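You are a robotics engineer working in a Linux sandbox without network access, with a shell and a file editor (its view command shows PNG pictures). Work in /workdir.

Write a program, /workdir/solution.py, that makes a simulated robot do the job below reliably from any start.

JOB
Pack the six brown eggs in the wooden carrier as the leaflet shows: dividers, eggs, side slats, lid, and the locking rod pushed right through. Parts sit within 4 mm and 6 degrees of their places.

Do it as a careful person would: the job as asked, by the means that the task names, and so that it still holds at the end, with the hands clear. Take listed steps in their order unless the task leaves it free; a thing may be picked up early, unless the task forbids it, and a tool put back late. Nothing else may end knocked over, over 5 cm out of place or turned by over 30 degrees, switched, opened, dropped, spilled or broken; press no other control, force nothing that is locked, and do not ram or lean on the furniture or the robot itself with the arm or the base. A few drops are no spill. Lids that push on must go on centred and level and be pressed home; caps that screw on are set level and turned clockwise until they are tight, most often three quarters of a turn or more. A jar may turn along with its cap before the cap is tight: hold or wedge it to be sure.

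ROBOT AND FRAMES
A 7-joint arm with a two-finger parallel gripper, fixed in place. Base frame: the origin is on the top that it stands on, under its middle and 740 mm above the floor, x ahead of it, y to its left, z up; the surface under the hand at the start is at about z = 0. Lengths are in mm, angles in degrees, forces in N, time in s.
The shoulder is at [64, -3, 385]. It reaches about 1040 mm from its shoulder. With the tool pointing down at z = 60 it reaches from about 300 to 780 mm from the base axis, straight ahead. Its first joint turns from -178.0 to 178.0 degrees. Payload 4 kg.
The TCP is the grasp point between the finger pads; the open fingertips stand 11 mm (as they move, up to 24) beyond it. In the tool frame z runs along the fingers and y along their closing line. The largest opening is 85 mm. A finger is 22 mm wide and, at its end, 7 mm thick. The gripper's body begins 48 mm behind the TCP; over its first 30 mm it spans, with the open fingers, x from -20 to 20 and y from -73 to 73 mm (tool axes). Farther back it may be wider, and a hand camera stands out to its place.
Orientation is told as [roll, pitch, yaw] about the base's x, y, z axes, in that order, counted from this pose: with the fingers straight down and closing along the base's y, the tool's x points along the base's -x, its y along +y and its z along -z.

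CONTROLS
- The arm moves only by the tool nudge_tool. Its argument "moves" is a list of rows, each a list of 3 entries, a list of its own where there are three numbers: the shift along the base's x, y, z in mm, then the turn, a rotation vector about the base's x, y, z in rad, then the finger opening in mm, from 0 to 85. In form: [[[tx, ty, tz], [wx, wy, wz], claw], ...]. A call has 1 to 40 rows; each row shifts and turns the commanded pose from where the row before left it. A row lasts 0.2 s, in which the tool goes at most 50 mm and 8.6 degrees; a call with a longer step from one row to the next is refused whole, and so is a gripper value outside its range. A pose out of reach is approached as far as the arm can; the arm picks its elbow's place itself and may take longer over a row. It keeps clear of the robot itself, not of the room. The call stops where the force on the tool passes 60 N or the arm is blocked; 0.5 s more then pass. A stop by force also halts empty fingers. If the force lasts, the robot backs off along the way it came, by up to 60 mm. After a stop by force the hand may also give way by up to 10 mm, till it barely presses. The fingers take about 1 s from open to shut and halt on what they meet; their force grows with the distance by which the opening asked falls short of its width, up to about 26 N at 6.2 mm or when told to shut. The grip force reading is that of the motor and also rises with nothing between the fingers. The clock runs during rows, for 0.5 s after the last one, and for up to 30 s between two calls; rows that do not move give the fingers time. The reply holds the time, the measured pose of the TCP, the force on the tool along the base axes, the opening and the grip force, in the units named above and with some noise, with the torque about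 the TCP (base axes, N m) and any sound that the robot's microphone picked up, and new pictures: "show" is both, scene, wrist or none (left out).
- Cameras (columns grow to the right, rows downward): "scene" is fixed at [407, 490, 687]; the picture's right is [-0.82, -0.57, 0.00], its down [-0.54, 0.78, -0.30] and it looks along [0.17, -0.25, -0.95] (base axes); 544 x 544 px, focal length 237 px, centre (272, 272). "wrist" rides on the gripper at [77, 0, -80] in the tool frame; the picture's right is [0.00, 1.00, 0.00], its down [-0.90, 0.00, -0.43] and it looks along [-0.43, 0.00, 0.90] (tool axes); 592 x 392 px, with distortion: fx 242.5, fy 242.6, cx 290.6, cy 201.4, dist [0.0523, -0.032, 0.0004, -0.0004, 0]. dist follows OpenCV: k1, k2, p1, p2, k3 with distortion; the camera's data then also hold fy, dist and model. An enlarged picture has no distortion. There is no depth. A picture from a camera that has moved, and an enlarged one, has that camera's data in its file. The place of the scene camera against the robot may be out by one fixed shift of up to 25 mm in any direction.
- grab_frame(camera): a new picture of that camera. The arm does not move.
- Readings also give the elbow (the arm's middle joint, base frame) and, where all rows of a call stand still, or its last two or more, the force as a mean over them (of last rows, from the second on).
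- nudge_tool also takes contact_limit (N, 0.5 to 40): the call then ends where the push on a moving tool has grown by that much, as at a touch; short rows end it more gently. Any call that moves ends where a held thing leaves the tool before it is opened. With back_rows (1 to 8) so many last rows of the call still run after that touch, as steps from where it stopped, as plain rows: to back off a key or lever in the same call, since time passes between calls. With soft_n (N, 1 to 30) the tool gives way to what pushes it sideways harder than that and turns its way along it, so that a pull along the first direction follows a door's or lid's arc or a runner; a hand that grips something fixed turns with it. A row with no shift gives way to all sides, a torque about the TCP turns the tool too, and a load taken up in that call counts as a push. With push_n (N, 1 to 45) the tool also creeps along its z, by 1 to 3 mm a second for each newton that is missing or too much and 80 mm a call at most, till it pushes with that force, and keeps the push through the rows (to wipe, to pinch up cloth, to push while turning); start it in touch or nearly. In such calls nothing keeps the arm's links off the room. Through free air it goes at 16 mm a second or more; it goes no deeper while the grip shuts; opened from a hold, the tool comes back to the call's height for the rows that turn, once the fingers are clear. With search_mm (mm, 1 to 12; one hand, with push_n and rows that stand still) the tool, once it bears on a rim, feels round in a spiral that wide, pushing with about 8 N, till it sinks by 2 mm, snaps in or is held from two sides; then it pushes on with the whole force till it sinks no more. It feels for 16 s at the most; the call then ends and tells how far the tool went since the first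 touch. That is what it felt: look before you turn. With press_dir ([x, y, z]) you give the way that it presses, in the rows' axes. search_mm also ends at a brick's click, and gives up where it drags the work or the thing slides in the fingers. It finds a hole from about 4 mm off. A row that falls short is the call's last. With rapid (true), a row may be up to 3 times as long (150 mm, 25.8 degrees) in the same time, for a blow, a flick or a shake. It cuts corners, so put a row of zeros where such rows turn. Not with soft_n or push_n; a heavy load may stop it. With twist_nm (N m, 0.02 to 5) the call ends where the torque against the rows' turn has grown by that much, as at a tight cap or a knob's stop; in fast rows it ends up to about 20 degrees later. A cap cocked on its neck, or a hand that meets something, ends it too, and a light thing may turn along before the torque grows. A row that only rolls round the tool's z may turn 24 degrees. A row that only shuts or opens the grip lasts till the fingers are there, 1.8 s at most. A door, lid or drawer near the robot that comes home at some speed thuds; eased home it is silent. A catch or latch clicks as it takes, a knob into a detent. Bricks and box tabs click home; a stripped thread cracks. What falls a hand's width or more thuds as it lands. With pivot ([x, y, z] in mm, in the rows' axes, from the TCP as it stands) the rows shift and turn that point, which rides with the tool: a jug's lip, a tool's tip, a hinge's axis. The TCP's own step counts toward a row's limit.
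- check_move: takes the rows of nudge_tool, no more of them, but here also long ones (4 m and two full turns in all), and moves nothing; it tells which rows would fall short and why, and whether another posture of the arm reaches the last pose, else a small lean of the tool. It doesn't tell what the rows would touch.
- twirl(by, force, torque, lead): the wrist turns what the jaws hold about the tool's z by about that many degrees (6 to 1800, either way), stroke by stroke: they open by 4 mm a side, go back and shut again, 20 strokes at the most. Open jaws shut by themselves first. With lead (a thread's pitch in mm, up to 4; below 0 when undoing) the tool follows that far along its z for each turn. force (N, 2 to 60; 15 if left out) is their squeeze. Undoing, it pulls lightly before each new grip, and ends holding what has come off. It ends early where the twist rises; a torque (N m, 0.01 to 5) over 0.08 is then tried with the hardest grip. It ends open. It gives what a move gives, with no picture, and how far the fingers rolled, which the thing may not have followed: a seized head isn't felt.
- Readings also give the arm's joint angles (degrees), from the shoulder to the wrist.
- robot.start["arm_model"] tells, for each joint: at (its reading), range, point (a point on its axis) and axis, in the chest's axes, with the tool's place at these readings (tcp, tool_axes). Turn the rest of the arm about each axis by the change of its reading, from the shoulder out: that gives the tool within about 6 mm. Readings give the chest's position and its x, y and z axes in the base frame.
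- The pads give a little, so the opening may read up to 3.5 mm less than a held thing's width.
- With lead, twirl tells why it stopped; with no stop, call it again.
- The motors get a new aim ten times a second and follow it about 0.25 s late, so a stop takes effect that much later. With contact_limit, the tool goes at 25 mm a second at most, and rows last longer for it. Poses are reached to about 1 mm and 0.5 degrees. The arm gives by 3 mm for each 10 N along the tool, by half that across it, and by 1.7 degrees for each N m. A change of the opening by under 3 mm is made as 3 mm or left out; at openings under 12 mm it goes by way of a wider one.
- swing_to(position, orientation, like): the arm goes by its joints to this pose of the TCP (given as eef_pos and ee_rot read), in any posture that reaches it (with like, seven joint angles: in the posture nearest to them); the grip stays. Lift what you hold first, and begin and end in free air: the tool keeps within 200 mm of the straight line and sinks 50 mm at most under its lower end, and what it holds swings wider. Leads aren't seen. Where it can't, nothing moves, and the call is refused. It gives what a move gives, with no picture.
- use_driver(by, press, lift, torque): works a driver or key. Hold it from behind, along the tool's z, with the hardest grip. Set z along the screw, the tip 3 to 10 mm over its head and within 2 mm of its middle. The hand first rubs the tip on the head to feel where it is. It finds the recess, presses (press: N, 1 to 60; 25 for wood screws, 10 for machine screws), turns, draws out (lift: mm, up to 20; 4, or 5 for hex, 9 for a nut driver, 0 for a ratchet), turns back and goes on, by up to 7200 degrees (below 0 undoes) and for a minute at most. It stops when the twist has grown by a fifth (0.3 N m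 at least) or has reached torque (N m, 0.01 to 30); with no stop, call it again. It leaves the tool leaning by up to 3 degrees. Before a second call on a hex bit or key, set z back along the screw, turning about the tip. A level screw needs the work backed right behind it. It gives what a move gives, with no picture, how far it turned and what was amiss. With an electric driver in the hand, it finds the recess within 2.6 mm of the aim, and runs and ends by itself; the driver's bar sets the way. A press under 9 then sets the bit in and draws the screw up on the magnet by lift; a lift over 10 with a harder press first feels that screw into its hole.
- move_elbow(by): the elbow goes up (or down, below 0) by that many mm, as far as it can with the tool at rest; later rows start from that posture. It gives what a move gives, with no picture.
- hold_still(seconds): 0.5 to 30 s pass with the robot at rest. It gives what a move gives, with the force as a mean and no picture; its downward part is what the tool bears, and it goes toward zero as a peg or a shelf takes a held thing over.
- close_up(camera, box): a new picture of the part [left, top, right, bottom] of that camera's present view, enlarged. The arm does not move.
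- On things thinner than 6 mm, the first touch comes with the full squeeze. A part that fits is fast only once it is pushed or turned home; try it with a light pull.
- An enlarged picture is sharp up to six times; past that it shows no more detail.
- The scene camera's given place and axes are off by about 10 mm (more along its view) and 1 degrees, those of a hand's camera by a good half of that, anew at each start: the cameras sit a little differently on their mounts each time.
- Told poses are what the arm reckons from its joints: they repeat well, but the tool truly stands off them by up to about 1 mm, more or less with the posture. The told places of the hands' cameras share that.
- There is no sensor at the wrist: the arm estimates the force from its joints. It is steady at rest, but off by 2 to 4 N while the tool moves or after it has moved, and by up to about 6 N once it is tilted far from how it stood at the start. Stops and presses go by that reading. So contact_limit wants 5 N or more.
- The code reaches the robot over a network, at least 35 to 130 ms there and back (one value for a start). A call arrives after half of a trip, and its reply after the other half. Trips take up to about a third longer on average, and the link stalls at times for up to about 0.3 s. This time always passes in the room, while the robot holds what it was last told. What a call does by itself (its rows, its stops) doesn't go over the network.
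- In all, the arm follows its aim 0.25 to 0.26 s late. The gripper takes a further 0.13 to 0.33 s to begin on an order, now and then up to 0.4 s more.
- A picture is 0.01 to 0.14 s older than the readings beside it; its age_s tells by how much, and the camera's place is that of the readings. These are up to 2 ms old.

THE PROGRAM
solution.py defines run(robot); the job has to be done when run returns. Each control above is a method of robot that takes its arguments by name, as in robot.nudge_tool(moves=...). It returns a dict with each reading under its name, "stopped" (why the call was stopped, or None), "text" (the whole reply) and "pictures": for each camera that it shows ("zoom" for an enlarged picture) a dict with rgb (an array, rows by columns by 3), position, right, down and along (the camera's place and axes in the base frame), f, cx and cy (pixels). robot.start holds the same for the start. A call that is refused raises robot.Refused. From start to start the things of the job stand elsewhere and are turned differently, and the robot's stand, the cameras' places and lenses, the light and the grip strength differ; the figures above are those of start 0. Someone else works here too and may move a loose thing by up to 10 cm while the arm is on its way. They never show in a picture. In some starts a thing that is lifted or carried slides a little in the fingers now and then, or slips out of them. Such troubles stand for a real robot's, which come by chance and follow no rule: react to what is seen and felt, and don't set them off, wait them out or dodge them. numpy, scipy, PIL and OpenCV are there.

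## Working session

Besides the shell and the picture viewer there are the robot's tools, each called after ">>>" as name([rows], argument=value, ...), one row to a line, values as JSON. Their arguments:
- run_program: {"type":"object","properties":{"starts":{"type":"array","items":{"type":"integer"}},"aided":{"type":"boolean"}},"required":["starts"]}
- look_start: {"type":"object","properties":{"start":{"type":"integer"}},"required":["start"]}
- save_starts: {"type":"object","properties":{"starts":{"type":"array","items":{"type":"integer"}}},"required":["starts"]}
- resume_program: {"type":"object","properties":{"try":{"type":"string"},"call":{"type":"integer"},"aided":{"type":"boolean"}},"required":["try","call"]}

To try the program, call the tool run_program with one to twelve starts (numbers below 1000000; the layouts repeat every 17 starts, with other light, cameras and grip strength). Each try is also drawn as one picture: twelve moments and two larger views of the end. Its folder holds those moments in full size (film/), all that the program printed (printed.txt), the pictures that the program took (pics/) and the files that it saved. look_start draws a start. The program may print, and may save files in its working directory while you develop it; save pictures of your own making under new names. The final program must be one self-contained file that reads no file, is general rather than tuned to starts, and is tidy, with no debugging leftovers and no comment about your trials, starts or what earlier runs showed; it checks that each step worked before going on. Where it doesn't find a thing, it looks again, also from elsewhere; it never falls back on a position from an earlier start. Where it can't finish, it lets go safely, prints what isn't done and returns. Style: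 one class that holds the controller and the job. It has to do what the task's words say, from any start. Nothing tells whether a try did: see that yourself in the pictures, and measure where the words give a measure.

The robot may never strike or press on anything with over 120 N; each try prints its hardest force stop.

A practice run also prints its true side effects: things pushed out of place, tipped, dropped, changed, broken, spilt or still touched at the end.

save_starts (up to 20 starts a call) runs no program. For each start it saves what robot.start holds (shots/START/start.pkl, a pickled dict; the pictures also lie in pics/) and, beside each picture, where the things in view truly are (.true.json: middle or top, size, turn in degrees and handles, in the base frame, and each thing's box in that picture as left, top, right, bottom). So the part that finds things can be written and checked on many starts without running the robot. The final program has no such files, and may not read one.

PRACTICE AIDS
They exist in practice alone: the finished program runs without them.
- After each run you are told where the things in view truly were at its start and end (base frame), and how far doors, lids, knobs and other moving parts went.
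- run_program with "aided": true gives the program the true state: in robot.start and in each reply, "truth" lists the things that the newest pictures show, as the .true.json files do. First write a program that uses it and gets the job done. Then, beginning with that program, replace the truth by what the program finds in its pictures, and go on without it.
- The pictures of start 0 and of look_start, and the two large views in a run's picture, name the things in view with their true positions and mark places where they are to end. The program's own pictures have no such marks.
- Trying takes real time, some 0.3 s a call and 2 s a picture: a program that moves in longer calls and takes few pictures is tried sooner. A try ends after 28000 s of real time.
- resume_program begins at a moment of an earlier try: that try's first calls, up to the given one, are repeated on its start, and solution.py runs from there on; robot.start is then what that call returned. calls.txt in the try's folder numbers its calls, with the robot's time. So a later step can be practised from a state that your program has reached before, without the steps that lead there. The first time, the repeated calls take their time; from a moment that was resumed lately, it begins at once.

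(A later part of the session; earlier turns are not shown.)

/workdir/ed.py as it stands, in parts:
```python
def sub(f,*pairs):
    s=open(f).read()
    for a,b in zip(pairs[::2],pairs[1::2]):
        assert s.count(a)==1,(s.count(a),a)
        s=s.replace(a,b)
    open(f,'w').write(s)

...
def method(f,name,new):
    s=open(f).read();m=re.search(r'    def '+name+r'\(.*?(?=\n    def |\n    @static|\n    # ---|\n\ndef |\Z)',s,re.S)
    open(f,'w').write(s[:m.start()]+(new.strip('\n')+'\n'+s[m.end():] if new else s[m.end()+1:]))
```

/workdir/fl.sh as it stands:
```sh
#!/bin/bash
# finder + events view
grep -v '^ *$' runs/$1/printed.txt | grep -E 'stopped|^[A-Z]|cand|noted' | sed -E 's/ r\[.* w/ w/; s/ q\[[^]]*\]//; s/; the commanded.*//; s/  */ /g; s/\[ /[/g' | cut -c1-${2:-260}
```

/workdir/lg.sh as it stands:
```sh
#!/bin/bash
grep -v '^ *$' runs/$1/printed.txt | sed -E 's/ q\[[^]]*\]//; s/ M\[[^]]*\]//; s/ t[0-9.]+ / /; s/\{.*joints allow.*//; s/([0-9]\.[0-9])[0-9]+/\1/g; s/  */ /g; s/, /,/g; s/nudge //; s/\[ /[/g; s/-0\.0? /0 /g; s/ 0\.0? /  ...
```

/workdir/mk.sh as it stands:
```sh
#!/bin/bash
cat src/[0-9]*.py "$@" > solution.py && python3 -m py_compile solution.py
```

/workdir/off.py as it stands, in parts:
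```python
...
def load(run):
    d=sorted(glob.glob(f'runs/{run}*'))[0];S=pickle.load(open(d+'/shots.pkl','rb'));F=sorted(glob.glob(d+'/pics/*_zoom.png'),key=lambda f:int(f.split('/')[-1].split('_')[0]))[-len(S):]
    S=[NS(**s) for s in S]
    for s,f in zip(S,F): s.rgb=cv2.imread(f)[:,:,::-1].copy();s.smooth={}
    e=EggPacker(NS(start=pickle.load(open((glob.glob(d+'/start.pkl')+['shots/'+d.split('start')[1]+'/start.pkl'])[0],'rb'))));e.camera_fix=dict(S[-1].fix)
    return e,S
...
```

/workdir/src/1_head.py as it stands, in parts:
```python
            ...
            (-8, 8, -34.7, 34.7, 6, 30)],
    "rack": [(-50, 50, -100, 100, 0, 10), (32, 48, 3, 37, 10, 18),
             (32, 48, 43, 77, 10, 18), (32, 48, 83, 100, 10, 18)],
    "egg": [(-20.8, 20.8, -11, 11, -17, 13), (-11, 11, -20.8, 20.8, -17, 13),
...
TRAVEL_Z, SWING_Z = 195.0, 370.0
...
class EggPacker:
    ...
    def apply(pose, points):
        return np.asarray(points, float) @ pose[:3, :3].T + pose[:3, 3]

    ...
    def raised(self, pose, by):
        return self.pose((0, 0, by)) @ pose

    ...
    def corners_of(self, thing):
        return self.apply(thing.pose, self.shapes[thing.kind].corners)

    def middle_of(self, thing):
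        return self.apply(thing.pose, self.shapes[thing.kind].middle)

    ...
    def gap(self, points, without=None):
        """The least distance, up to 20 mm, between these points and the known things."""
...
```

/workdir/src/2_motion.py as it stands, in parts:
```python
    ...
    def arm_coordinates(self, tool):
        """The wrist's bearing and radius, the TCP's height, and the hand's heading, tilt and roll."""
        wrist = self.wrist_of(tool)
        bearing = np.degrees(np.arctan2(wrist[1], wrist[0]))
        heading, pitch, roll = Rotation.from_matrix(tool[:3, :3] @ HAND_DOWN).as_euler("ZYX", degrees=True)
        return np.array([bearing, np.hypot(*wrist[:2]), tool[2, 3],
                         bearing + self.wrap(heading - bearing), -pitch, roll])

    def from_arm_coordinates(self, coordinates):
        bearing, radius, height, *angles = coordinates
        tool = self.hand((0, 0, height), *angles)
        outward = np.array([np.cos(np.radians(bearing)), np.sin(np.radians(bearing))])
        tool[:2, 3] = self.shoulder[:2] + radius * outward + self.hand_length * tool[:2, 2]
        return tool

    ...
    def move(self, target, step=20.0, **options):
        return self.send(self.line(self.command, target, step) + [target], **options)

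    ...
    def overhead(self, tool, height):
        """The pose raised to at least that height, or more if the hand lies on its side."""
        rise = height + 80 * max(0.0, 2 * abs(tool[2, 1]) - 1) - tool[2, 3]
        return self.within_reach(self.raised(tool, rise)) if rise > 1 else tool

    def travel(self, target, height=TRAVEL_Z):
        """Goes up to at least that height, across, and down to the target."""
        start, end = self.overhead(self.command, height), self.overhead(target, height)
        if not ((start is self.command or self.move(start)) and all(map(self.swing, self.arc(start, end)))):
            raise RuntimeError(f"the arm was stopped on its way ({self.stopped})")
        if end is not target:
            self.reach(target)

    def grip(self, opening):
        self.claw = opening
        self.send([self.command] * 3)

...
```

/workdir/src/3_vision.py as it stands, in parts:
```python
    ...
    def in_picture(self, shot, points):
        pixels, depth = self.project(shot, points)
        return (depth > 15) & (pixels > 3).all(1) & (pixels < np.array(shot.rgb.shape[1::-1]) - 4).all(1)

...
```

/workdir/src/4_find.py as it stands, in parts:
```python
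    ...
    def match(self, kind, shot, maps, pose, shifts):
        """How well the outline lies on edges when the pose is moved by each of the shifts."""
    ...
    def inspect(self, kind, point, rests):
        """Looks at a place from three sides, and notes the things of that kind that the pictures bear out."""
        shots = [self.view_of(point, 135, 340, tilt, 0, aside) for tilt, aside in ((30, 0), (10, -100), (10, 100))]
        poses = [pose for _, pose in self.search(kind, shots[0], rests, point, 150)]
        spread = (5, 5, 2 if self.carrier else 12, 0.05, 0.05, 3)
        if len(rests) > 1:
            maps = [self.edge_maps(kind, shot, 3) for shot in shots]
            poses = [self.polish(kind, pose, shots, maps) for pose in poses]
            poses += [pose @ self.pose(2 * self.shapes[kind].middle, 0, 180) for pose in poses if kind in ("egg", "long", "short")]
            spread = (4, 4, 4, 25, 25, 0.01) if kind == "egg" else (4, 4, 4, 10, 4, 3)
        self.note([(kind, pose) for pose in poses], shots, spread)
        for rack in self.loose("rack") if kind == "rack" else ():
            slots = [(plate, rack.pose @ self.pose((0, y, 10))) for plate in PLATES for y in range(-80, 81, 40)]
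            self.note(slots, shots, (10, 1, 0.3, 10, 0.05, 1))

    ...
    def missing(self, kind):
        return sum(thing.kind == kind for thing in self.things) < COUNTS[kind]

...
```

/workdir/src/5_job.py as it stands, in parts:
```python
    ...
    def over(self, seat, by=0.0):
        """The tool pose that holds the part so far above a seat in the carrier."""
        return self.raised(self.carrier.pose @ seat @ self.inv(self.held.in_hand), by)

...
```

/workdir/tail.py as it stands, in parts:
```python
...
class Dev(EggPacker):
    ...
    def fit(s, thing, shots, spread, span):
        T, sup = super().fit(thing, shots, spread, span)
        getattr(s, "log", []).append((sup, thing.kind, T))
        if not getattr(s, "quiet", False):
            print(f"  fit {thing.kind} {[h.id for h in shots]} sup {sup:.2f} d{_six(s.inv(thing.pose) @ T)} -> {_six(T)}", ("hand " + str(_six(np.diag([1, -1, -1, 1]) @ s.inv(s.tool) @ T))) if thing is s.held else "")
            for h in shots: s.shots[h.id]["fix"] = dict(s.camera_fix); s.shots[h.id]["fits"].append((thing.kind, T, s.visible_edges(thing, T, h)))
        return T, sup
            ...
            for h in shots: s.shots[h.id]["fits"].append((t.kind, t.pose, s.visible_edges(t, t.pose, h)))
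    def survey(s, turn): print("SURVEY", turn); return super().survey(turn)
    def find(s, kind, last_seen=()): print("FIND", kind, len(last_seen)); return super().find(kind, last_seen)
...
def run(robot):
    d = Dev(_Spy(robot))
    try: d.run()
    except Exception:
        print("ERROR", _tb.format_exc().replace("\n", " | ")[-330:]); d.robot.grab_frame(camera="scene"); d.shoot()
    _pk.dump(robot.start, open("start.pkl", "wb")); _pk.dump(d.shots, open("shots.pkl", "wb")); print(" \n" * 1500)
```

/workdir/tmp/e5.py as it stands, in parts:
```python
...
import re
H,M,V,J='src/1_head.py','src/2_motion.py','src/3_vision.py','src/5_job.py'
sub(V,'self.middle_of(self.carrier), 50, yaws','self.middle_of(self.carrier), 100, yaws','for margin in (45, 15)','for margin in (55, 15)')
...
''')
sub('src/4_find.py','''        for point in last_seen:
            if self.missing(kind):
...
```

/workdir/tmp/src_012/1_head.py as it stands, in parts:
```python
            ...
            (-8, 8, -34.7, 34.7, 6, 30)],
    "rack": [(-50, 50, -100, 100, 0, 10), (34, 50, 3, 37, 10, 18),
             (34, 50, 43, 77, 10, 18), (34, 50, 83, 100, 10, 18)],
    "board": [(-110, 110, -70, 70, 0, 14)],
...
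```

```bash
cd /workdir && cat ed.py && python3 - <<'E'
from ed import *
sub('src/1_head.py','''(34, 50, 3, 37, 10, 18),
             (34, 50, 43, 77, 10, 18), (34, 50, 83, 100, 10, 18)]''','''(32, 48, 3, 37, 10, 18),
             (32, 48, 43, 77, 10, 18), (32, 48, 83, 100, 10, 18)]''')
E
./fl.sh 014_start10 330 | head -50
```

```text
def sub(f,*pairs):
    s=open(f).read()
    for a,b in zip(pairs[::2],pairs[1::2]):
        assert s.count(a)==1,(s.count(a),a)
        s=s.replace(a,b)
    open(f,'w').write(s)

import re
def method(f,name,new):
    s=open(f).read();m=re.search(r'    def '+name+r'\(.*?(?=\n    def |\n    @static|\n    # ---|\n\ndef |\Z)',s,re.S)
    open(f,'w').write(s[:m.start()]+(new.strip('\n')+'\n'+s[m.end():] if new else s[m.end()+1:]))
FIND carrier 0
SURVEY 0
 cand [9, 10, 11] carrier:0.61[485,32,7,47,0,0] carrier:0.29[446,-9,5,47,0,0] carrier:0.27[371,-91,5,45,0,0] carrier:0.25[604,172,3,51,0,0] carrier:0.23[349,-107,3,63,0,0] carrier:0.23[459,48,4,68,0,0] carrier:0.20[445,69,2,51,0,0] carrier:0.19[565,117,4,46,0,0] carrier:0.19[351,43,-3,167,0,0]
 noted carrier [485.66 32.89 7.35 47.46 0.07 0.05]
CAL True [0.91 0.94 8.29 0.54 -0.05 0.61] [488.72 32.14 -0.04 47. 0. -0.02]
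CAL scene 18 0.91
CAL scene 19 0.9
FIND long 0
 cand [21, 22, 23] rack:0.46[332,-225,-2,44,0,0] rack:0.38[279,-174,-1,44,0,0] rack:0.36[391,-169,0,44,0,0] rack:0.34[225,-115,0,44,0,0] rack:0.34[273,-284,-1,44,0,0] rack:0.32[363,-258,-6,44,0,0] rack:0.32[384,-282,0,44,0,0] rack:0.30[286,-252,7,134,0,0] rack:0.28[256,-149,-6,44,0,0]
 cand [24, 25, 26] rack:0.47[332,-225,-5,44,0,0] rack:0.46[231,-139,-2,134,0,0] rack:0.38[292,-185,-6,44,0,0] rack:0.37[359,-254,-6,44,0,0] rack:0.37[391,-168,0,44,0,0] rack:0.35[273,-284,-1,44,0,0] rack:0.33[264,-153,-3,41,0,0] rack:0.31[314,-203,0,52,0,0] rack:0.30[345,-166,4,134,0,0]
 cand [27, 28, 29] rack:0.51[331,-227,-1,44,0,0] rack:0.45[303,-198,-1,44,0,0] rack:0.41[279,-174,0,44,0,0] rack:0.39[359,-256,-1,44,0,0] rack:0.36[391,-169,0,44,0,0] rack:0.34[392,-287,-4,44,0,0] rack:0.34[273,-283,0,44,0,0] rack:0.33[321,-288,-6,134,0,0] rack:0.31[262,-227,-7,134,0,0]
 cand [30, 31, 32] long:0.65[332,-226,9,44,0,0] long:0.58[299,-202,11,44,0,0] long:0.55[373,-185,9,44,0,0] long:0.54[276,-161,8,44,0,0] long:0.49[308,-249,8,44,0,0] long:0.42[280,-214,11,134,0,0] long:0.41[354,-289,7,134,0,0] long:0.40[225,-57,10,68,0,0] long:0.40[253,-47,6,68,0,0]
 noted long [332.34 -226.32 9.67 44.35 0. -0.03]
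RESULT long [-0.01 -0.26 0.56 -0.17 0.01 -0.46] call 128
FIND short 0
 cand [43, 44, 45] rack:0.48[331,-225,-5,44,0,0] rack:0.45[279,-172,-5,44,0,0] rack:0.43[217,-134,-2,55,0,0] rack:0.38[387,-283,-5,44,0,0] rack:0.35[391,-168,0,44,0,0] rack:0.34[363,-258,-6,44,0,0] rack:0.30[415,-312,-5,44,0,0] rack:0.29[359,-181,6,134,0,0] rack:0.29[246,-164,1,147,0,0]
 cand [46, 47, 48] rack:0.47[331,-226,-4,44,0,0] rack:0.43[303,-197,-4,44,0,0] rack:0.43[279,-173,-4,44,0,0] rack:0.38[359,-254,-5,44,0,0] rack:0.37[391,-168,0,44,0,0] rack:0.35[273,-283,0,44,0,0] rack:0.32[287,-206,0,44,0,0] rack:0.31[291,-255,-5,134,0,0] rack:0.30[362,-186,-6,134,0,0]
 cand [49, 50, 51] rack:0.50[332,-226,-4,44,0,0] rack:0.48[303,-197,-4,44,0,0] rack:0.42[275,-168,-4,44,0,0] rack:0.40[359,-254,-5,44,0,0] rack:0.38[391,-169,0,44,0,0] rack:0.34[274,-283,0,44,0,0] rack:0.34[387,-285,0,44,0,0] rack:0.33[344,-203,-6,134,0,0] rack:0.32[401,-226,2,135,0,0]
 cand [52, 53, 54] short:0.71[360,-254,10,44,0,0] short:0.70[302,-143,11,44,0,0] short:0.67[250,-194,12,44,0,0] short:0.54[351,-286,7,134,0,0] short:0.51[294,-227,7,134,0,0] short:0.49[322,-179,11,44,0,0] short:0.42[323,-258,6,140,0,0] short:0.38[357,-177,12,134,0,0] short:0.38[240,-76,10,63,0,0]
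 noted short [360.26 -254.88 10.25 44.33 0. -0.01]
 noted short [302.71 -143.04 11.33 44.3 -0. -0.01]
 #170 nudge t361.5 p[285.6, -159.9, 84.8] w0.0 g25.0 stopped in row 7: the held thing left the tool
Trouble with the short divider: the arm did not get to [285. -160. 85.] (stopped in row 7: the held thing left the tool
FIND short 4
 cand [59, 60, 61] short:0.69[297,-206,17,44,0,-2] short:0.63[296,-205,45,-135,0,-177] short:0.60[295,-149,36,42,-5,14] short:0.58[297,-204,24,44,-14,0] short:0.57[290,-211,57,-135,17,-179] short:0.56[266,-189,31,46,12,97] short:0.55[266,-189,31,46,12,97] short:0.55[286,-251,8,136,4,58] short:0.55[286,-209,29,-133,-13,82]
 noted short [297.19 -206.42 17.81 44.52 0.57 -2.49]
 noted short [295.85 -149.35 36.12 42.84 -5.84 14.33]
Trouble with the short divider: the fingers missed it.
FIND short 4
 cand [66, 67, 68] short:0.63[357,-265,-8,46,-21,-7] short:0.63[285,-210,32,-135,0,82] short:0.62[211,-82,0,68,0,75] short:0.61[302,-199,13,44,1,-2] short:0.60[267,-189,35,44,3,98] short:0.60[236,-93,6,-111,1,104] short:0.60[292,-207,19,44,-1,4] short:0.59[344,-273,18,-132,22,-172] short:0.59[369,-206,-17,134,0,19]
 noted short [357.01 -265.76 -8.23 46.93 -21.15 -7.28]
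 noted short [285.89 -210.69 32.32 -135.62 -0.69 82.06]
Trouble with the short divider: it is no longer where it was.
FIND short 4
 cand [72, 73, 74] short:0.69[250,-188,23,42,-8,13] short:0.63[252,-195,49,-137,8,166] short:0.59[261,-195,32,44,1,95] short:0.58[388,-285,12,42,6,-13] short:0.58[263,-193,33,44,0,95] short:0.58[320,-176,30,-136,2,82] short:0.57[282,-213,29,-135,0,81] short:0.56[319,-177,29,-135,0,81] short:0.55[365,-216,10,-45,0,-115]
 noted short [250.76 -188.4 23.14 42.3 -8.53 13.49]
 noted short [261.16 -195.83 32.73 44.53 1.39 95.44]
 #275 nudge t555.5 p[437.3, 41.8, 85.8] was asked
 #295 nudge t571.8 p[434.0, 38.5, 85.1] was asked
 #306 nudge t583.0 p[432.5, 38.2, 85.4] was asked
 #315 nudge t591.7 p[433.3, 38.4, 85.1] was asked
Trouble with the short divider: it does not go into its slots.
FIND short 4
 cand [103, 104, 105] short:0.89[522,72,7,137,0,85] short:0.88[510,-37,12,46,0,-12] short:0.83[541,93,10,-42,0,92] short:0.81[508,-35,-11,46,0,-15] short:0.76[506,-33,40,-133,0,-167] short:0.70[502,-30,15,-133,0,-164] short:0.70[416,46,-5,47,5,10] short:0.64[425,58,33,46,0,26] short:0.62[542,88,25,-43,6,148]
 noted short [425.65 58.51 33.01 46.66 -0.72 26.79]
 cand [106, 107, 108] short:0.75[360,-255,9,44,0,0] short:0.66[360,-254,37,-135,0,-179] short:0.61[308,-271,-5,134,0,41] short:0.53[321,-258,15,-45,0,138] short:0.53[302,-238,15,-45,0,162] short:0.53[322,-258,-11,134,0,0] short:0.53[318,-250,-6,-45,0,59] short:0.53[288,-251,-4,134,0,41] short:0.52[310,-192,31,42,-14,2]
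 noted short [360.3 -255.05 9.77 44.3 0.72 -0.38]
Trouble with the short divider: the fingers missed it.
FIND short 4
 cand [113, 114, 115] short:0.78[407,29,10,-145,-7,-176] short:0.76[542,90,14,-43,-1,93] short:0.75[414,-33,14,137,2,23] short:0.73[523,70,11,136,1,84] short:0.70[405,26,-13,34,11,-2] short:0.68[421,-24,40,-42,0,152] short:0.64[470,94,-9,46,-11,-4] short:0.51[416,-32,17,141,8,16] short:0.49[443,-13,27,136,-1,-66]
```

```bash
cd /workdir && python3 - <<'E'
from ed import *
method('src/4_find.py','note','''
    def evidence(self, thing, shots, support):
        in_view = np.mean([self.in_picture(shot, self.corners_of(thing)) for shot in shots])
        return support * (in_view > 0.7)

    def note(self, guesses, shots, spread):
        """Fits each guess (kind, pose) to the pictures, and adds the best ones to the known things."""
        found = []
        for kind, pose in guesses:
            thing = self.thing(kind, pose)
            for span in (1.3 * max(spread[:3]), 3):
                thing.pose, support = self.fit(thing, shots, spread, span)
            support = self.evidence(thing, shots, support)
            # A short divider also fits the middle of a longer plate, so length decides a close match.
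            if support > 0.5:
                found.append((support + self.shapes[kind].high[0] / 300, thing))
        for _, thing in sorted(found, key=lambda each: -each[0]):
            core = np.linspace(self.apply(thing.pose, (-1, 0, 0)), self.apply(thing.pose, (1, 0, 0)), 9) - thing.pose[:3, 3]
            core = self.middle_of(thing) + 0.8 * self.shapes[thing.kind].high[0] * core
            if self.missing(thing.kind) and self.gap(core) > 0.5:
                self.things.append(thing)
''')
sub('src/4_find.py','spread = (5, 5, 2 if self.carrier else 12, 0.05, 0.05, 3)','spread = (5, 5, 0.5 if self.carrier else 12, 0.05, 0.05, 3)')
sub('tail.py','''    def survey(s, turn)''','''    cands = []
    def evidence(s, thing, shots, *a):
        v = super().evidence(thing, shots, *a)
        m = s.middle_of(thing); name = dict(_N, rack="slotted board")[thing.kind]
        d = min([np.linalg.norm(m - t["centre"]) for h in shots for t in s.shots[h.id]["truth"] if t["name"] == name] + [999])
        s.cands.append(dict(kind=thing.kind, pose=thing.pose, shots=[h.id for h in shots], v=v, d=d, things=[(t.kind, t.pose.copy()) for t in s.things]))
        if ORACLE: v = 0.6 + v / 3 if d < (3.5 if s.carrier else 15) else 0
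        return v
    dropped = {}
    def bring(s, seat, by, zoom):
        kind = s.held.kind; key = (kind, len([t for t in s.things if t.seat is not None]))
        rng = np.random.default_rng(int(abs(s.views["scene"]["position"][0]) * 100) + key[1] + SEED)
        if key not in s.dropped and rng.random() < DROPS.get(kind, 0):
            s.dropped[key] = 1; u = rng.uniform(-0.7, 1.3); a, b = s.overhead(s.command, TRAVEL_Z), s.overhead(s.over(seat), TRAVEL_Z)
            if u < 0: s.move(s.raised(a, u / 0.7 * (a[2, 3] - s.command[2, 3])))
            else:
                A, B = s.arm_coordinates(a), s.arm_coordinates(b); s.travel(s.from_arm_coordinates(A + min(u, 1) * (B - A)))
                if u > 1: s.move(s.raised(b, (u - 1) / 0.3 * (s.over(seat, by)[2, 3] - b[2, 3])))
            c = s.claw; print("DROP", kind, round(u, 2), s.tool[:3, 3], "call", s.robot.n); s.grip(min(85, s.width + 10)); s.grip(c)
        s.dropped[key] = 1
        return super().bring(seat, by, zoom)
    def lay_on_post(s, *a): print("LAY_ON_POST call", s.robot.n); return super().lay_on_post(*a)
    def stand_egg(s, *a): print("STAND_EGG call", s.robot.n); return super().stand_egg(*a)
    def survey(s, turn)''','_pk.dump(robot.start,','_pk.dump(d.cands, open("cands.pkl", "wb")); _pk.dump(robot.start,')
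E
cat > var.py <<'E'
KINDS = ("long", "short", "egg", "slat", "lid", "rod")
ORACLE = True
SEED = 0
DROPS = {"long": 0.6, "short": 0.6, "egg": 0.4, "slat": 0.6}
E
./mk.sh tail.py var.py
```

```text
(no output)
```

>>> run_program(starts=[2,9,11,15], aided=true)

```text
start 2: the program ran to its end; ended at 645 s after 279 calls; force stops 0; side effects: none; picture: runs/015_start2/film.png
truly, at the start (base frame, mm): egg carrier middle [503.0, 100.0, 64.0], turned 40.0 degrees; long divider middle [360.0, -98.0, 24.0], turned 71.0 degrees; short divider middle [435.0, -125.0, 24.0], turned 71.0 degrees; side slat middle [322.0, -85.0, 26.0], turned 71.0 degrees; short divider middle [398.0, -112.0, 24.0], turned 71.0 degrees; side slat middle [284.0, -72.0, 26.0], turned 71.0 degrees; brown egg middle [679.0, 211.0, 37.0], turned 42.0 degrees; brown egg middle [735.0, 261.0, 37.0], turned 42.0 degrees; brown egg middle [791.0, 311.0, 37.0], turned 42.0 degrees; brown egg middle [729.0, 155.0, 37.0], turned 42.0 degrees; brown egg middle [785.0, 205.0, 37.0], turned 42.0 degrees; brown egg middle [841.0, 255.0, 37.0], turned 42.0 degrees; carrier lid middle [603.0, 317.0, 15.0], turned 44.0 degrees; locking rod middle [208.0, 0.0, 28.0], turned -42.0 degrees; carrier leaflet middle [307.0, 294.0, 133.0], turned 45.0 degrees; egg board middle [760.0, 233.0, 7.0], turned 42.0 degrees
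truly, at the end (base frame, mm): egg carrier middle [503.0, 100.0, 64.0], turned 40.0 degrees; long divider middle [413.0, -35.0, 47.0], turned 48.0 degrees; short divider middle [435.0, -125.0, 24.0], turned 71.0 degrees; side slat middle [322.0, -85.0, 26.0], turned 71.0 degrees; short divider middle [399.0, -112.0, 24.0], turned 71.0 degrees; side slat middle [284.0, -72.0, 26.0], turned 71.0 degrees; brown egg middle [679.0, 211.0, 37.0], turned 42.0 degrees; brown egg middle [735.0, 261.0, 37.0], turned 42.0 degrees; brown egg middle [791.0, 311.0, 37.0], turned 42.0 degrees; brown egg middle [729.0, 155.0, 37.0], turned 42.0 degrees; brown egg middle [785.0, 205.0, 37.0], turned 42.0 degrees; brown egg middle [841.0, 255.0, 37.0], turned 42.0 degrees; carrier lid middle [603.0, 317.0, 15.0], turned 44.0 degrees; locking rod middle [208.0, 0.0, 28.0], turned -42.0 degrees; carrier leaflet middle [307.0, 294.0, 133.0], turned 45.0 degrees; rod rest middle [207.0, 0.0, 15.0], turned 48.0 degrees

start 9: the program ran to its end; ended at 916 s after 392 calls; force stops 0; side effects: none; picture: runs/015_start9/film.png
truly, at the start (base frame, mm): egg carrier middle [450.0, 64.0, 64.0], turned 34.0 degrees; long divider middle [363.0, -175.0, 24.0], turned 48.0 degrees; short divider middle [423.0, -228.0, 24.0], turned 48.0 degrees; side slat middle [334.0, -148.0, 26.0], turned 48.0 degrees; short divider middle [393.0, -201.0, 24.0], turned 48.0 degrees; side slat middle [304.0, -121.0, 26.0], turned 48.0 degrees; brown egg middle [658.0, 158.0, 37.0], turned 51.0 degrees; brown egg middle [705.0, 217.0, 37.0], turned 51.0 degrees; brown egg middle [752.0, 275.0, 37.0], turned 51.0 degrees; brown egg middle [716.0, 111.0, 37.0], turned 51.0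 degrees; brown egg middle [763.0, 170.0, 37.0], turned 51.0 degrees; brown egg middle [810.0, 228.0, 37.0], turned 51.0 degrees; carrier lid middle [655.0, 364.0, 15.0], turned 39.0 degrees; locking rod middle [226.0, -110.0, 28.0], turned -41.0 degrees; carrier leaflet middle [338.0, 353.0, 133.0], turned 38.0 degrees
truly, at the end (base frame, mm): egg carrier middle [450.0, 64.0, 64.0], turned 34.0 degrees; long divider middle [379.0, -188.0, 20.0], turned 50.0 degrees; short divider middle [423.0, -228.0, 24.0], turned 48.0 degrees; side slat middle [334.0, -148.0, 26.0], turned 48.0 degrees; short divider middle [393.0, -201.0, 24.0], turned 48.0 degrees; side slat middle [304.0, -121.0, 26.0], turned 48.0 degrees; brown egg middle [658.0, 158.0, 37.0], turned 51.0 degrees; brown egg middle [705.0, 217.0, 37.0], turned 51.0 degrees; brown egg middle [752.0, 275.0, 37.0], turned 51.0 degrees; brown egg middle [716.0, 111.0, 37.0], turned 51.0 degrees; brown egg middle [763.0, 170.0, 37.0], turned 51.0 degrees; brown egg middle [810.0, 228.0, 37.0], turned 51.0 degrees; carrier lid middle [655.0, 364.0, 15.0], turned 39.0 degrees; locking rod middle [226.0, -110.0, 28.0], turned -41.0 degrees; slotted board middle [363.0, -175.0, 9.0], turned 48.0 degrees; rod rest middle [225.0, -111.0, 15.0], turned 49.0 degrees

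start 11: the program ran to its end; ended at 1731 s after 1138 calls; force stops 0; side effects: carrier egg5 on the floor; picture: runs/015_start11/film.png
truly, at the start (base frame, mm): egg carrier middle [495.0, 8.0, 64.0], turned 24.0 degrees; long divider middle [337.0, -190.0, 24.0], turned 56.0 degrees; short divider middle [403.0, -235.0, 24.0], turned 56.0 degrees; side slat middle [304.0, -168.0, 26.0], turned 56.0 degrees; short divider middle [370.0, -213.0, 24.0], turned 56.0 degrees; side slat middle [271.0, -145.0, 26.0], turned 56.0 degrees; brown egg middle [690.0, 117.0, 37.0], turned 57.0 degrees; brown egg middle [730.0, 180.0, 37.0], turned 57.0 degrees; brown egg middle [771.0, 243.0, 37.0], turned 57.0 degrees; brown egg middle [753.0, 76.0, 37.0], turned 57.0 degrees; brown egg middle [793.0, 139.0, 37.0], turned 57.0 degrees; brown egg middle [834.0, 202.0, 37.0], turned 57.0 degrees; carrier lid middle [621.0, 311.0, 15.0], turned 46.0 degrees; locking rod middle [186.0, -72.0, 28.0], turned -52.0 degrees; slotted board middle [337.0, -190.0, 9.0], turned 56.0 degrees
truly, at the end (base frame, mm): egg carrier middle [495.0, 6.0, 64.0], turned 23.0 degrees; long divider middle [495.0, 6.0, 26.0], turned 23.0 degrees; short divider middle [522.0, 18.0, 26.0], turned -67.0 degrees; side slat middle [304.0, -168.0, 26.0], turned 56.0 degrees; short divider middle [469.0, -5.0, 26.0], turned -67.0 degrees; side slat middle [271.0, -145.0, 26.0], turned 56.0 degrees; brown egg middle [455.0, -43.0, 34.0], turned 86.0 degrees; brown egg middle [431.0, 9.0, 34.0], turned 74.0 degrees; brown egg middle [481.0, 31.0, 34.0], turned 51.0 degrees; brown egg middle [508.0, -20.0, 34.0], turned 88.0 degrees; brown egg middle [561.0, 3.0, 34.0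], turned 89.0 degrees; carrier lid middle [621.0, 311.0, 15.0], turned 46.0 degrees; locking rod middle [186.0, -72.0, 28.0], turned -52.0 degrees; egg board middle [762.0, 159.0, 7.0], turned 57.0 degrees; carrier leaflet middle [276.0, 265.0, 133.0], turned 43.0 degrees

start 15: the program ran to its end; ended at 717 s after 376 calls; force stops 0; side effects: none; picture: runs/015_start15/film.png
truly, at the start (base frame, mm): egg carrier middle [488.0, 83.0, 64.0], turned 50.0 degrees; long divider middle [325.0, -191.0, 24.0], turned 39.0 degrees; short divider middle [376.0, -253.0, 24.0], turned 39.0 degrees; side slat middle [300.0, -160.0, 26.0], turned 39.0 degrees; short divider middle [351.0, -222.0, 24.0], turned 39.0 degrees; side slat middle [274.0, -129.0, 26.0], turned 39.0 degrees; brown egg middle [658.0, 166.0, 37.0], turned 37.0 degrees; brown egg middle [718.0, 211.0, 37.0], turned 37.0 degrees; brown egg middle [778.0, 256.0, 37.0], turned 37.0 degrees; brown egg middle [703.0, 106.0, 37.0], turned 37.0 degrees; brown egg middle [763.0, 151.0, 37.0], turned 37.0 degrees; brown egg middle [823.0, 196.0, 37.0], turned 37.0 degrees; carrier lid middle [621.0, 329.0, 15.0], turned 38.0 degrees; locking rod middle [195.0, -125.0, 28.0], turned -45.0 degrees; egg board middle [740.0, 181.0, 7.0], turned 37.0 degrees; carrier leaflet middle [258.0, 292.0, 133.0], turned 43.0 degrees
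truly, at the end (base frame, mm): egg carrier middle [470.0, 63.0, 64.0], turned 52.0 degrees; long divider middle [469.0, 63.0, 26.0], turned 51.0 degrees; short divider middle [506.0, 62.0, 14.0], turned -114.0 degrees; side slat middle [300.0, -160.0, 26.0], turned 39.0 degrees; short divider middle [451.0, 40.0, 26.0], turned -51.0 degrees; side slat middle [274.0, -129.0, 26.0], turned 39.0 degrees; brown egg middle [658.0, 166.0, 37.0], turned 37.0 degrees; brown egg middle [718.0, 211.0, 37.0], turned 37.0 degrees; brown egg middle [778.0, 256.0, 37.0], turned 37.0 degrees; brown egg middle [703.0, 106.0, 37.0], turned 37.0 degrees; brown egg middle [763.0, 151.0, 37.0], turned 37.0 degrees; brown egg middle [823.0, 196.0, 37.0], turned 37.0 degrees; carrier lid middle [621.0, 329.0, 15.0], turned 38.0 degrees; locking rod middle [195.0, -125.0, 28.0], turned -45.0 degrees; carrier leaflet middle [258.0, 292.0, 133.0], turned 43.0 degrees; slotted board middle [325.0, -191.0, 9.0], turned 39.0 degrees
```

```bash
cd /workdir; for s in 2 9; do echo == $s; ./fl.sh 015_start$s 200 | grep -v '^ cand' | head -48; done
```

```text
== 2
FIND carrier 0
SURVEY 0
 noted carrier [498.11 106.17 -4.98 40.41 -0.01 0.21]
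CAL True [3.78 -1.84 -6.17 0.36 0.49 0.17] [502.93 99.53 -0.01 40.11 0.03 0. ]
CAL scene 18 0.89
CAL scene 19 0.89
FIND long 0
 noted rack [359.69 -98.65 0.08 70.96 0. 0. ]
 noted slat [283.6 -72.24 10.58 70.97 0. 0.38]
 noted slat [321.77 -85.4 10.59 70.92 0. -0.26]
 noted long [359.01 -98.37 10.28 70.84 0.01 1.54]
 noted short [397.16 -111.43 10.25 70.96 0. 0.79]
 noted short [435.89 -124.77 10.22 70.98 0. -1.25]
DROP long 0.5 [449.7 -12.6 194.6] call 87
Trouble with the long divider: it has slipped from the fingers.
 noted rack [359.73 -98.72 0.02 70.99 -0.02 0. ]
 noted slat [322.08 -85.32 10.45 70.92 -0.02 -1. ]
 noted slat [283.59 -72.53 10.37 70.82 -0.02 0.27]
 noted short [399.68 -112.07 10.08 70.82 -0.01 3.57]
 noted short [436.13 -124.95 10.07 70.9 -0.02 -1.62]
FIND long 3
SURVEY 0
SURVEY 30
SURVEY -30
Stopped: no long divider was found. Not done: long divider, short divider, short divider, egg, egg, egg, egg, egg, egg, side slat, side slat, lid, locking rod.
== 9
FIND carrier 0
SURVEY 0
 noted carrier [449.42 60.39 -8.16 33.66 -0.03 -0.04]
CAL True [-4.19 -1.75 -8.74 0.08 0.04 -0.3 ] [449.44 64.22 -0.03 33.66 0.03 0.01]
CAL scene 18 0.91
CAL scene 19 0.91
FIND long 0
 noted rack [362.85 -174.66 -0.07 48.3 -0.01 -0.02]
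 noted slat [303.12 -121.37 10.29 48.16 -0.01 -0.61]
 noted slat [333.13 -148.11 10.2 48.26 -0.01 -1.05]
 noted long [362.84 -174.4 9.89 48.24 -0. 0.11]
 noted short [392.66 -201. 9.91 48.26 -0.01 0.59]
 noted short [422.89 -227.98 9.83 48.31 -0.01 -0.44]
DROP long -0.3 [361.9 -175.1 148.5] call 87
Trouble with the long divider: it has slipped from the fingers.
 noted rack [363.34 -174.63 0.01 48.34 -0.01 0. ]
 noted slat [303.84 -121.12 10.38 48.32 -0. -0.84]
 noted slat [333.69 -148.11 10.31 48.32 -0.01 -1.34]
 noted short [393.11 -201.01 9.99 48.33 -0.01 0.43]
 noted short [423.24 -227.66 9.96 48.31 -0.01 0.04]
FIND long 3
SURVEY 0
SURVEY 30
SURVEY -30
 noted long [368.07 -179.47 21.72 50.4 -0.14 94.04]
LAY_ON_POST call 258
Trouble with the long divider: it lies where the fingers cannot get at it.
 noted rack [362.79 -174.41 0.11 48.34 -0.02 -0.01]
 noted slat [303.45 -120.93 10.35 48.28 -0.01 -1.01]
 noted slat [333.27 -147.87 10.33 48.31 -0.02 -1.37]
 noted short [392.64 -200.68 10.15 48.35 -0.02 0.52]
 noted short [422.7 -227.44 10.06 48.32 -0.02 0.06]
FIND long 3
 noted long [367.87 -179.3 21.48 50.45 0.25 93.97]
LAY_ON_POST call 281
Trouble with the long divider: it lies where the fingers cannot get at it.
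 noted rack [362.92 -174.39 -0.07 48.3 -0.01 0. ]
 noted slat [303.32 -120.84 10.28 48.27 -0. -0.26]
 noted slat [333.25 -147.8 10.2 48.26 -0.01 -1.09]
 noted short [392.73 -200.6 9.91 48.28 -0.01 0.62]
 noted short [422.86 -227.49 9.87 48.26 -0.01 -0.06]
FIND long 3
 noted long [367.73 -179.25 21.61 50.44 0.19 93.88]
LAY_ON_POST call 304
Trouble with the long divider: it lies where the fingers cannot get at it.
 noted rack [362.92 -174.69 -0.22 48.33 -0.01 -0.02]
 noted slat [303.48 -120.89 10.03 48.27 -0. -0.79]
 noted slat [333.34 -147.99 10.03 48.31 -0.01 -1.31]
```

```bash
cd /workdir && for s in 11 15; do echo == $s; ./fl.sh 015_start$s 150 | grep -v -E '^ cand|^CAL|noted (rack|slat)' | head -80; done; cat > tv.py <<'E'
# tv.py RUN shot name-substr ... : crop around true thing
import sys;from off import *
ims=[]
a=sys.argv[1:]
for run,i in zip(a[::2],a[1::2]):
    e,S=load(run);s=S[int(i)];ims.append(cv2.resize(s.rgb[:,:,::-1],(888,588),interpolation=cv2.INTER_CUBIC))
while len(ims)%2: ims.append(0*ims[0])
cv2.imwrite('tmp/m.jpg',np.vstack([np.hstack(ims[k:k+2]) for k in range(0,len(ims),2)]))
E
for s in 2 9; do grep -E 'cand' runs/015_start$s/printed.txt | cut -c1-150 | head -8; done
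```

```text
== 11
FIND carrier 0
SURVEY 0
 noted carrier [488.99 5.76 -5.03 23.93 0.17 -0.31]
FIND long 0
 noted long [337.16 -189.96 10.08 55.64 0. -0.15]
 noted short [370.12 -212.42 10.07 55.74 -0. 0.39]
 noted short [403.77 -235.42 10.07 55.6 -0. -1.31]
DROP long -0.43 [335.9 -192. 127.1] call 86
Trouble with the long divider: it has slipped from the fingers.
 noted long [337.05 -189.52 10.04 55.72 0. -0.03]
 noted short [370.03 -212.65 10.13 55.62 0. 0.54]
 noted short [403.47 -235.58 10.08 55.77 0. -1.16]
FIND long 3
RESULT long [0.21 0.01 0.56 0.04 -0.05 0.02] call 139
FIND short 0
RESULT short [1.32 0.45 0.09 -0.03 0.07 0.63] call 175
FIND short 0
RESULT short [-0.11 -0.12 1.28 -0.14 -0.49 -0.11] call 212
FIND egg 0
 noted egg [770.87 242.65 37.44 -0.01 0. -0. ]
 noted egg [730.46 179.8 37.05 0. 0. -0. ]
 noted egg [690.01 116.91 36.87 -0.01 0. -0. ]
 noted egg [752.94 76.48 36.7 0.02 0. -0. ]
 noted egg [793.34 139.36 36.82 0.06 0. -0. ]
 noted egg [833.74 202.25 37.02 -0.01 0. 0. ]
RESULT egg [0.25 -0.65 -0.49 0. 0.28 2.56] call 289
FIND egg 0
RESULT egg [-0.19 -0.43 -0.04 0.09 -0.83 1.09] call 331
FIND egg 0
RESULT egg [1.3 -0.6 -0.65 0.13 1.71 -1.82] call 386
FIND egg 0
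DROP egg -0.24 [790.7 138.9 160.5] call 401
Trouble with the egg: it has slipped from the fingers.
FIND egg 5
 noted egg [834.29 203.07 36.37 -3.13 1.26 -1.11]
 noted egg [771.29 243.58 36.35 0.01 0.97 -0.37]
SURVEY 0
SURVEY 30
SURVEY -30
RESULT egg [-0.32 -0.36 -0.1 0.09 -0.85 -0.24] call 621
FIND egg 0
DROP egg 1.24 [555.6 2.1 123. ] call 711
Trouble with the egg: it has slipped from the fingers.
FIND egg 3
 noted egg [561.77 4.96 33.96 2.68 14.19 -4.53]
SURVEY 0
SURVEY 30
SURVEY -30
RESULT egg [1.56 -0.39 -0.93 0.13 3.49 0.21] call 953
FIND egg 0
SURVEY 30
SURVEY -30
Stopped: no egg was found. Not done: egg, side slat, side slat, lid, locking rod.
== 15
FIND carrier 0
SURVEY 0
 noted carrier [488.74 78.63 1.67 50.51 -0.12 0.14]
FIND long 0
 noted long [324.65 -190.87 9.92 39.27 -0.01 0.59]
 noted short [350.05 -221.9 9.94 39.3 -0.01 0.32]
 noted short [375.55 -253.02 9.84 39.28 -0.01 0.06]
DROP long -0.19 [323.3 -193.2 165.6] call 85
Trouble with the long divider: it has slipped from the fingers.
 noted long [325.12 -190.59 10.07 39.69 0. 0.3 ]
 noted short [350.32 -222.08 10.02 39.31 -0. -0.06]
 noted short [375.8 -253.02 10.03 39.27 -0. -0.02]
FIND long 3
RESULT long [0.45 -0.64 0.06 0.02 0.03 -0.31] call 136
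FIND short 0
DROP short -0.41 [332.1 -237.2 129.5] call 151
Trouble with the short divider: it has slipped from the fingers.
 noted short [375.73 -253. 10.05 39.18 -0.02 -0.06]
 noted short [353.75 -217.96 9.95 39.26 -0.02 7.5 ]
FIND short 4
Trouble with the short divider: it is no longer where it was.
 noted short [375.7 -253.12 10.28 39.23 -0.01 -0.02]
 noted short [353.69 -218. 10.21 39.26 -0.01 7.72]
FIND short 4
RESULT short [-0.29 -0.25 0.68 -0.15 -0.06 -0.57] call 234
FIND short 0
DROP short 0.55 [564.3 -77.6 194.8] call 254
Trouble with the short divider: it has slipped from the fingers.
FIND short 3
SURVEY 0
 noted short [578.08 -81.79 3.52 168.16 -0.28 -90.6 ]
LAY_ON_POST call 323
Trouble with the short divider: the arm did not get to [493. 117. 150.] (None).
Stopped: the arm was stopped on its way (None). Not done: short divider, egg, egg, egg, egg, egg, egg, side slat, side slat, lid, locking rod.
  cand [9, 10, 11] carrier:0.71[498,106,-4,40,0,0] carrier:0.43[634,222,-2,40,0,0] carrier:0.31[479,133,-5,22,0,0] carrier:0.30[476,97,-5,40,0,0] carr
  cand [21, 22, 23] rack:0.63[359,-98,0,70,0,0] rack:0.50[396,-111,0,70,0,0] rack:0.48[305,-79,0,71,0,0] rack:0.47[434,-124,0,70,0,0] rack:0.43[266,-6
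  cand [21, 22, 23] slat:0.97[283,-72,10,70,0,0] slat:0.95[321,-85,10,70,0,0] short:0.73[397,-111,10,70,0,0] short:0.71[281,-75,10,70,0,0] short:0.69[
  cand [28, 29, 30] rack:0.57[359,-98,0,70,0,0] rack:0.46[306,-80,0,70,0,0] rack:0.46[278,-16,0,160,0,0] rack:0.43[398,-111,0,71,0,0] rack:0.40[436,-1
  cand [28, 29, 30] slat:0.97[322,-85,10,70,0,-1] slat:0.95[283,-72,10,70,0,0] short:0.68[399,-112,10,70,0,3] short:0.68[436,-124,10,70,0,-1] short:0.
  cand [31, 32, 33] long:0.93[463,141,12,-139,0,-179] long:0.87[465,140,11,-139,0,-95] long:0.85[463,139,-15,40,0,-2] long:0.85[534,50,14,-139,0,-175]
  cand [43, 44, 45] long:0.56[694,267,13,41,0,72] long:0.53[694,267,12,41,0,63] long:0.53[712,247,21,-138,0,106] long:0.52[692,267,12,-138,0,-97] long
  cand [46, 47, 48] long:0.56[630,246,6,44,0,77] long:0.56[633,248,5,44,0,62] long:0.54[645,222,10,-136,0,99] long:0.54[693,267,14,-139,-1,-62] long:0
  cand [9, 10, 11] carrier:0.73[449,60,-8,33,0,0] carrier:0.33[497,92,-8,33,0,0] carrier:0.33[598,160,-7,33,0,0] carrier:0.32[310,-11,-5,89,0,0] carri
  cand [21, 22, 23] rack:0.67[362,-174,0,48,0,0] rack:0.54[392,-200,0,48,0,0] rack:0.47[420,-225,0,48,0,0] rack:0.44[289,-109,0,48,0,0] rack:0.43[248,
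  cand [21, 22, 23] slat:0.99[303,-121,10,48,0,0] slat:0.96[333,-148,10,48,0,-1] short:0.76[392,-200,9,48,0,0] short:0.73[304,-120,9,48,0,-4] long:0.7
  cand [28, 29, 30] rack:0.62[363,-174,0,48,0,0] rack:0.48[320,-136,0,48,0,0] rack:0.46[450,-252,0,48,0,0] rack:0.44[397,-204,0,48,0,0] rack:0.43[291,
  cand [28, 29, 30] slat:0.98[303,-121,10,48,0,0] slat:0.94[333,-148,10,48,0,-1] short:0.73[305,-120,10,48,0,-5] short:0.71[393,-201,9,48,0,0] long:0.
  cand [31, 32, 33] long:0.72[429,117,12,33,0,96] long:0.55[464,37,29,-146,0,-69] long:0.53[471,20,39,-141,13,-161] long:0.53[473,16,45,-142,9,-171] l
  cand [43, 44, 45] long:0.49[749,97,13,-127,9,-169] long:0.48[751,93,-12,52,-7,-10] long:0.47[822,146,6,-128,0,96] long:0.45[801,163,3,51,0,82] long:
  cand [46, 47, 48] long:0.54[770,127,29,-127,13,-173] long:0.54[801,162,15,-128,0,-173] long:0.53[672,232,14,-128,0,163] long:0.52[806,164,-12,51,0,-
```

```bash
cd /workdir && python3 tv.py 015_start2 31 015_start2 32 015_start9 28 015_start9 29; ./lg.sh 015_start15 | grep -A42 LAY_ON | cut -c1-150; grep -E '^ #(33|34)[0-9] ' runs/015_start15/printed.txt | sed -E 's/.*(#[0-9]+).* (q\[[^]]*\]).*/\1 \2/' | tr '\n' ' '
```

```text
LAY_ON_POST call 323
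 #324 p[594.3,9.4,265.2] r[0.2,9.8,170.5] F[0.3,-0.5,-1.7] w36.1 g0.0 
 #325 swing p[575.1,-95.5,194.7] r[-0.8,-0.1,168.5] F[-0.7,1.4,-0.3] w36.1 g0.1 
 #326 p[575.4,-95.5,155.7] r[-0.6,-0.5,168.0] F[-0.3,1.3,0.1] w36.1 g0.0 
 fit short [86] sup 0.7 d[-0.4 0.1 -0.3 0 0 0 ] -> [578.6 -81.5 3.4 168.2 -0.2 -90.6 ] 
 #328 p[576.3,-94.6,75.3] r[-0.6,-0.5,168.0] F[0.9,0.9,0.1] w36.1 g0.0 
 fit short [87] sup 0.7 d[-0.2 0.2 -0.2 0 0 0 ] -> [578.9 -81.3 3.1 168.2 -0.2 -90.6] 
 #330 p[576.3,-94.6,47.5] r[-0.6,-0.4,168.0] F[0.2,1.3,-0.2] w36.1 g0.0 
 #331 p[576.6,-95.7,47.9] r[-0.6,-0.5,168.0] F[0.1,1.2,-0.1] w36.1 g0.0 
 settle 2 [[0.2,-0.0,0.6]]
 #332 p[576.1,-94.8,25.8] r[-0.6,-0.5,168.0] F[0.3,1.4,0.8] w36.1 g0.0 
 #333 p[576.2,-94.8,26.0] r[-0.6,-0.4,168.0] F[0.3,1.4,0.8] w36.1 g0.2 
 #334 p[576.3,-94.8,25.0] r[-0.6,-0.5,168.0] F[0.5,1.6,1.1] w36.1 g0.0 
 #335 p[576.3,-94.9,25.0] r[-0.6,-0.5,168.0] F[0.2,1.6,0.7] w36.1 g0.1 
 #336 p[576.4,-95.7,25.5] r[-0.6,-0.5,168.0] F[0.0,1.7,0.7] w36.1 g0.1 
 settle 4 [[0.2,-0.3,0.2]]
 #337 p[576.4,-95.8,25.5] r[-0.6,-0.5,168.5] F[0.4,1.8,0.6] w28.1 g19.4 
 #338 p[576.2,-95.4,65.6] r[-0.6,-0.4,168.5] F[-0.1,1.8,0.1] w28.1 g19.7 
 #339 p[576.0,-96.2,194.3] r[-0.6,-0.5,168.5] F[0.2,1.5,-0.2] w28.1 g19.0 
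 #340 swing p[574.8,41.5,195.0] r[-0.5,-0.4,166.9] F[0.6,1.0,-0.1] w28.1 g19.5 
 #341 swing p[545.1,151.9,195.3] r[0.1,-0.1,166.3] F[0.2,1.6,-0.7] w28.1 g18.9 
 TRUTH short divider [544,153,172] -14.0 91
 fit carrier [88,89,90] sup 0.7 d[-0.3 -0.4 0.2 0 0 -0.0] -> [487.6 82.5 0.2 50.1 0 -0.0] 
 fit short [88,89,90] sup 0.7 d[-0.1 0.6 -0.2 0 0.0 0.0] -> [548.2 165.7 172.1 166.2 0.1 -89.8] hand [-0.1 14.2 -23.1 179.9 0.2 -89.9]
 fit short [88,89,90] sup 0.7 d[-0.1 0.8 -0.1 0 0.0 0 ] -> [548.2 165.6 171.9 166.2 0.1 -89.9 ] hand [-0.1 14.1 -23.3 179.9 0.2 -90. ]
 fit short [88,89] sup 0.6 d[-0.5 0.1 0 0 0. 0 ] -> [548.5 165.4 172.6 166.3 0.1 -89.9 ] hand [0.2 14.0 -22.6 180. 0.2 -90. ]
 #345 p[545.1,151.9,162.4] r[0.1,-0.2,166.3] F[0.1,1.2,-0.1] w28.1 g19.2 
 TRUTH short divider [544,152,139] -14.0 91
 fit carrier [91,92,93] sup 0.7 d[0.3 0.4 0 0.0 0 0 ] -> [487.5 83.1 0 50.1 0 0 ] 
 fit short [91,92,93] sup 0.7 d[0.2 0.1 -0.2 0 0.0 0 ] -> [548.3 165.6 139.5 166.2 0 -89.9 ] hand [0.0 14.2 -22.8 179.9 0.2 -90. ]
 fit short [91,92,93] sup 0.7 d[0.3 0.2 -0.1 0 0.0 0 ] -> [548.2 165.6 139.4 166.2 0.1 -89.9 ] hand [-0.1 14.1 -22.9 179.9 0.3 -90. ]
 fit short [91,92] sup 0.7 d[0.0 0 0 0 0 0 ] -> [548.4 165.4 139.7 166.3 0 -89.9 ] hand [0.1 14.0 -22.6 180. 0.2 -90. ]
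 #349 p[544.7,152.0,155.0] r[0.1,-0.2,166.3] F[-0.6,0.5,-0.1] w28.1 g19.6 
 #350 p[545.5,152.0,155.6] r[0.1,-0.2,166.3] F[-0.5,0.9,0.0] w28.1 g19.8 
 settle 2 [[0.4,-0.1,-0.2]]
 #351 p[545.3,152.1,153.7] r[0.1,-0.2,166.3] F[-0.7,1.1,1.1] w28.1 g19.8 
 #352 p[545.8,152.0,152.5] r[0.0,-0.2,165.9] F[-0.5,1.3,0.5] w36.1 g0.0 
 #353 p[545.5,152.1,193.2] r[0.0,-0.2,165.9] F[0.9,0.2,-0.9] w36.1 g0.1 
 #354 p[545.7,152.1,195.0] r[0.0,-0.2,165.9] F[0.7,0.1,-0.6] w36.1 g0.0 
 #355 swing p[513.0,168.5,228.7] r[-0.1,16.6,165.9] F[0.8,-0.1,-1.1] w36.1 g0.1 
 #356 swing p[495.2,163.3,245.1] r[0.0,25.1,165.9] F[0.5,0.1,-1.4] w36.1 g0.1 
 TRUTH short divider [545,152,130] -14.0 90
 fit short [94] sup 0.7 d[0.4 0.1 0.3 0 0.4 0 ] -> [548.0 165.5 130.1 165.5 0 -90. ] 
#330 q[-10, 56, 0, 89, -1, 34, 0] #331 q[-10, 56, 0, 89, -1, 34, 0] #332 q[-10, 59, 0, 89, -1, 32, 0] #333 q[-10, 58, 0, 89, -1, 32, 0] #334 q[-10, 59, 0, 89, -1, 32, 0] #335 q[-10, 59, 0, 89, -1, 32, 0] #336 q[-10, 59, 0, 89, -1, 32, 0] #337 q[-10, 59, 0, 89, -1, 32, 0] #338 q[-10, 54, 0, 89, -1, 36, 0] #339 q[-10, 41, 0, 86, -1, 52, 0] #340 q[4, 40, 0, 88, -1, 50, -16] #341 q[18, 39, 1, 90, -1, 49, -30] #345 q[17, 42, 0, 91, 0, 45, -30] #349 q[17, 43, 0, 92, 0, 44, -30] 
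```

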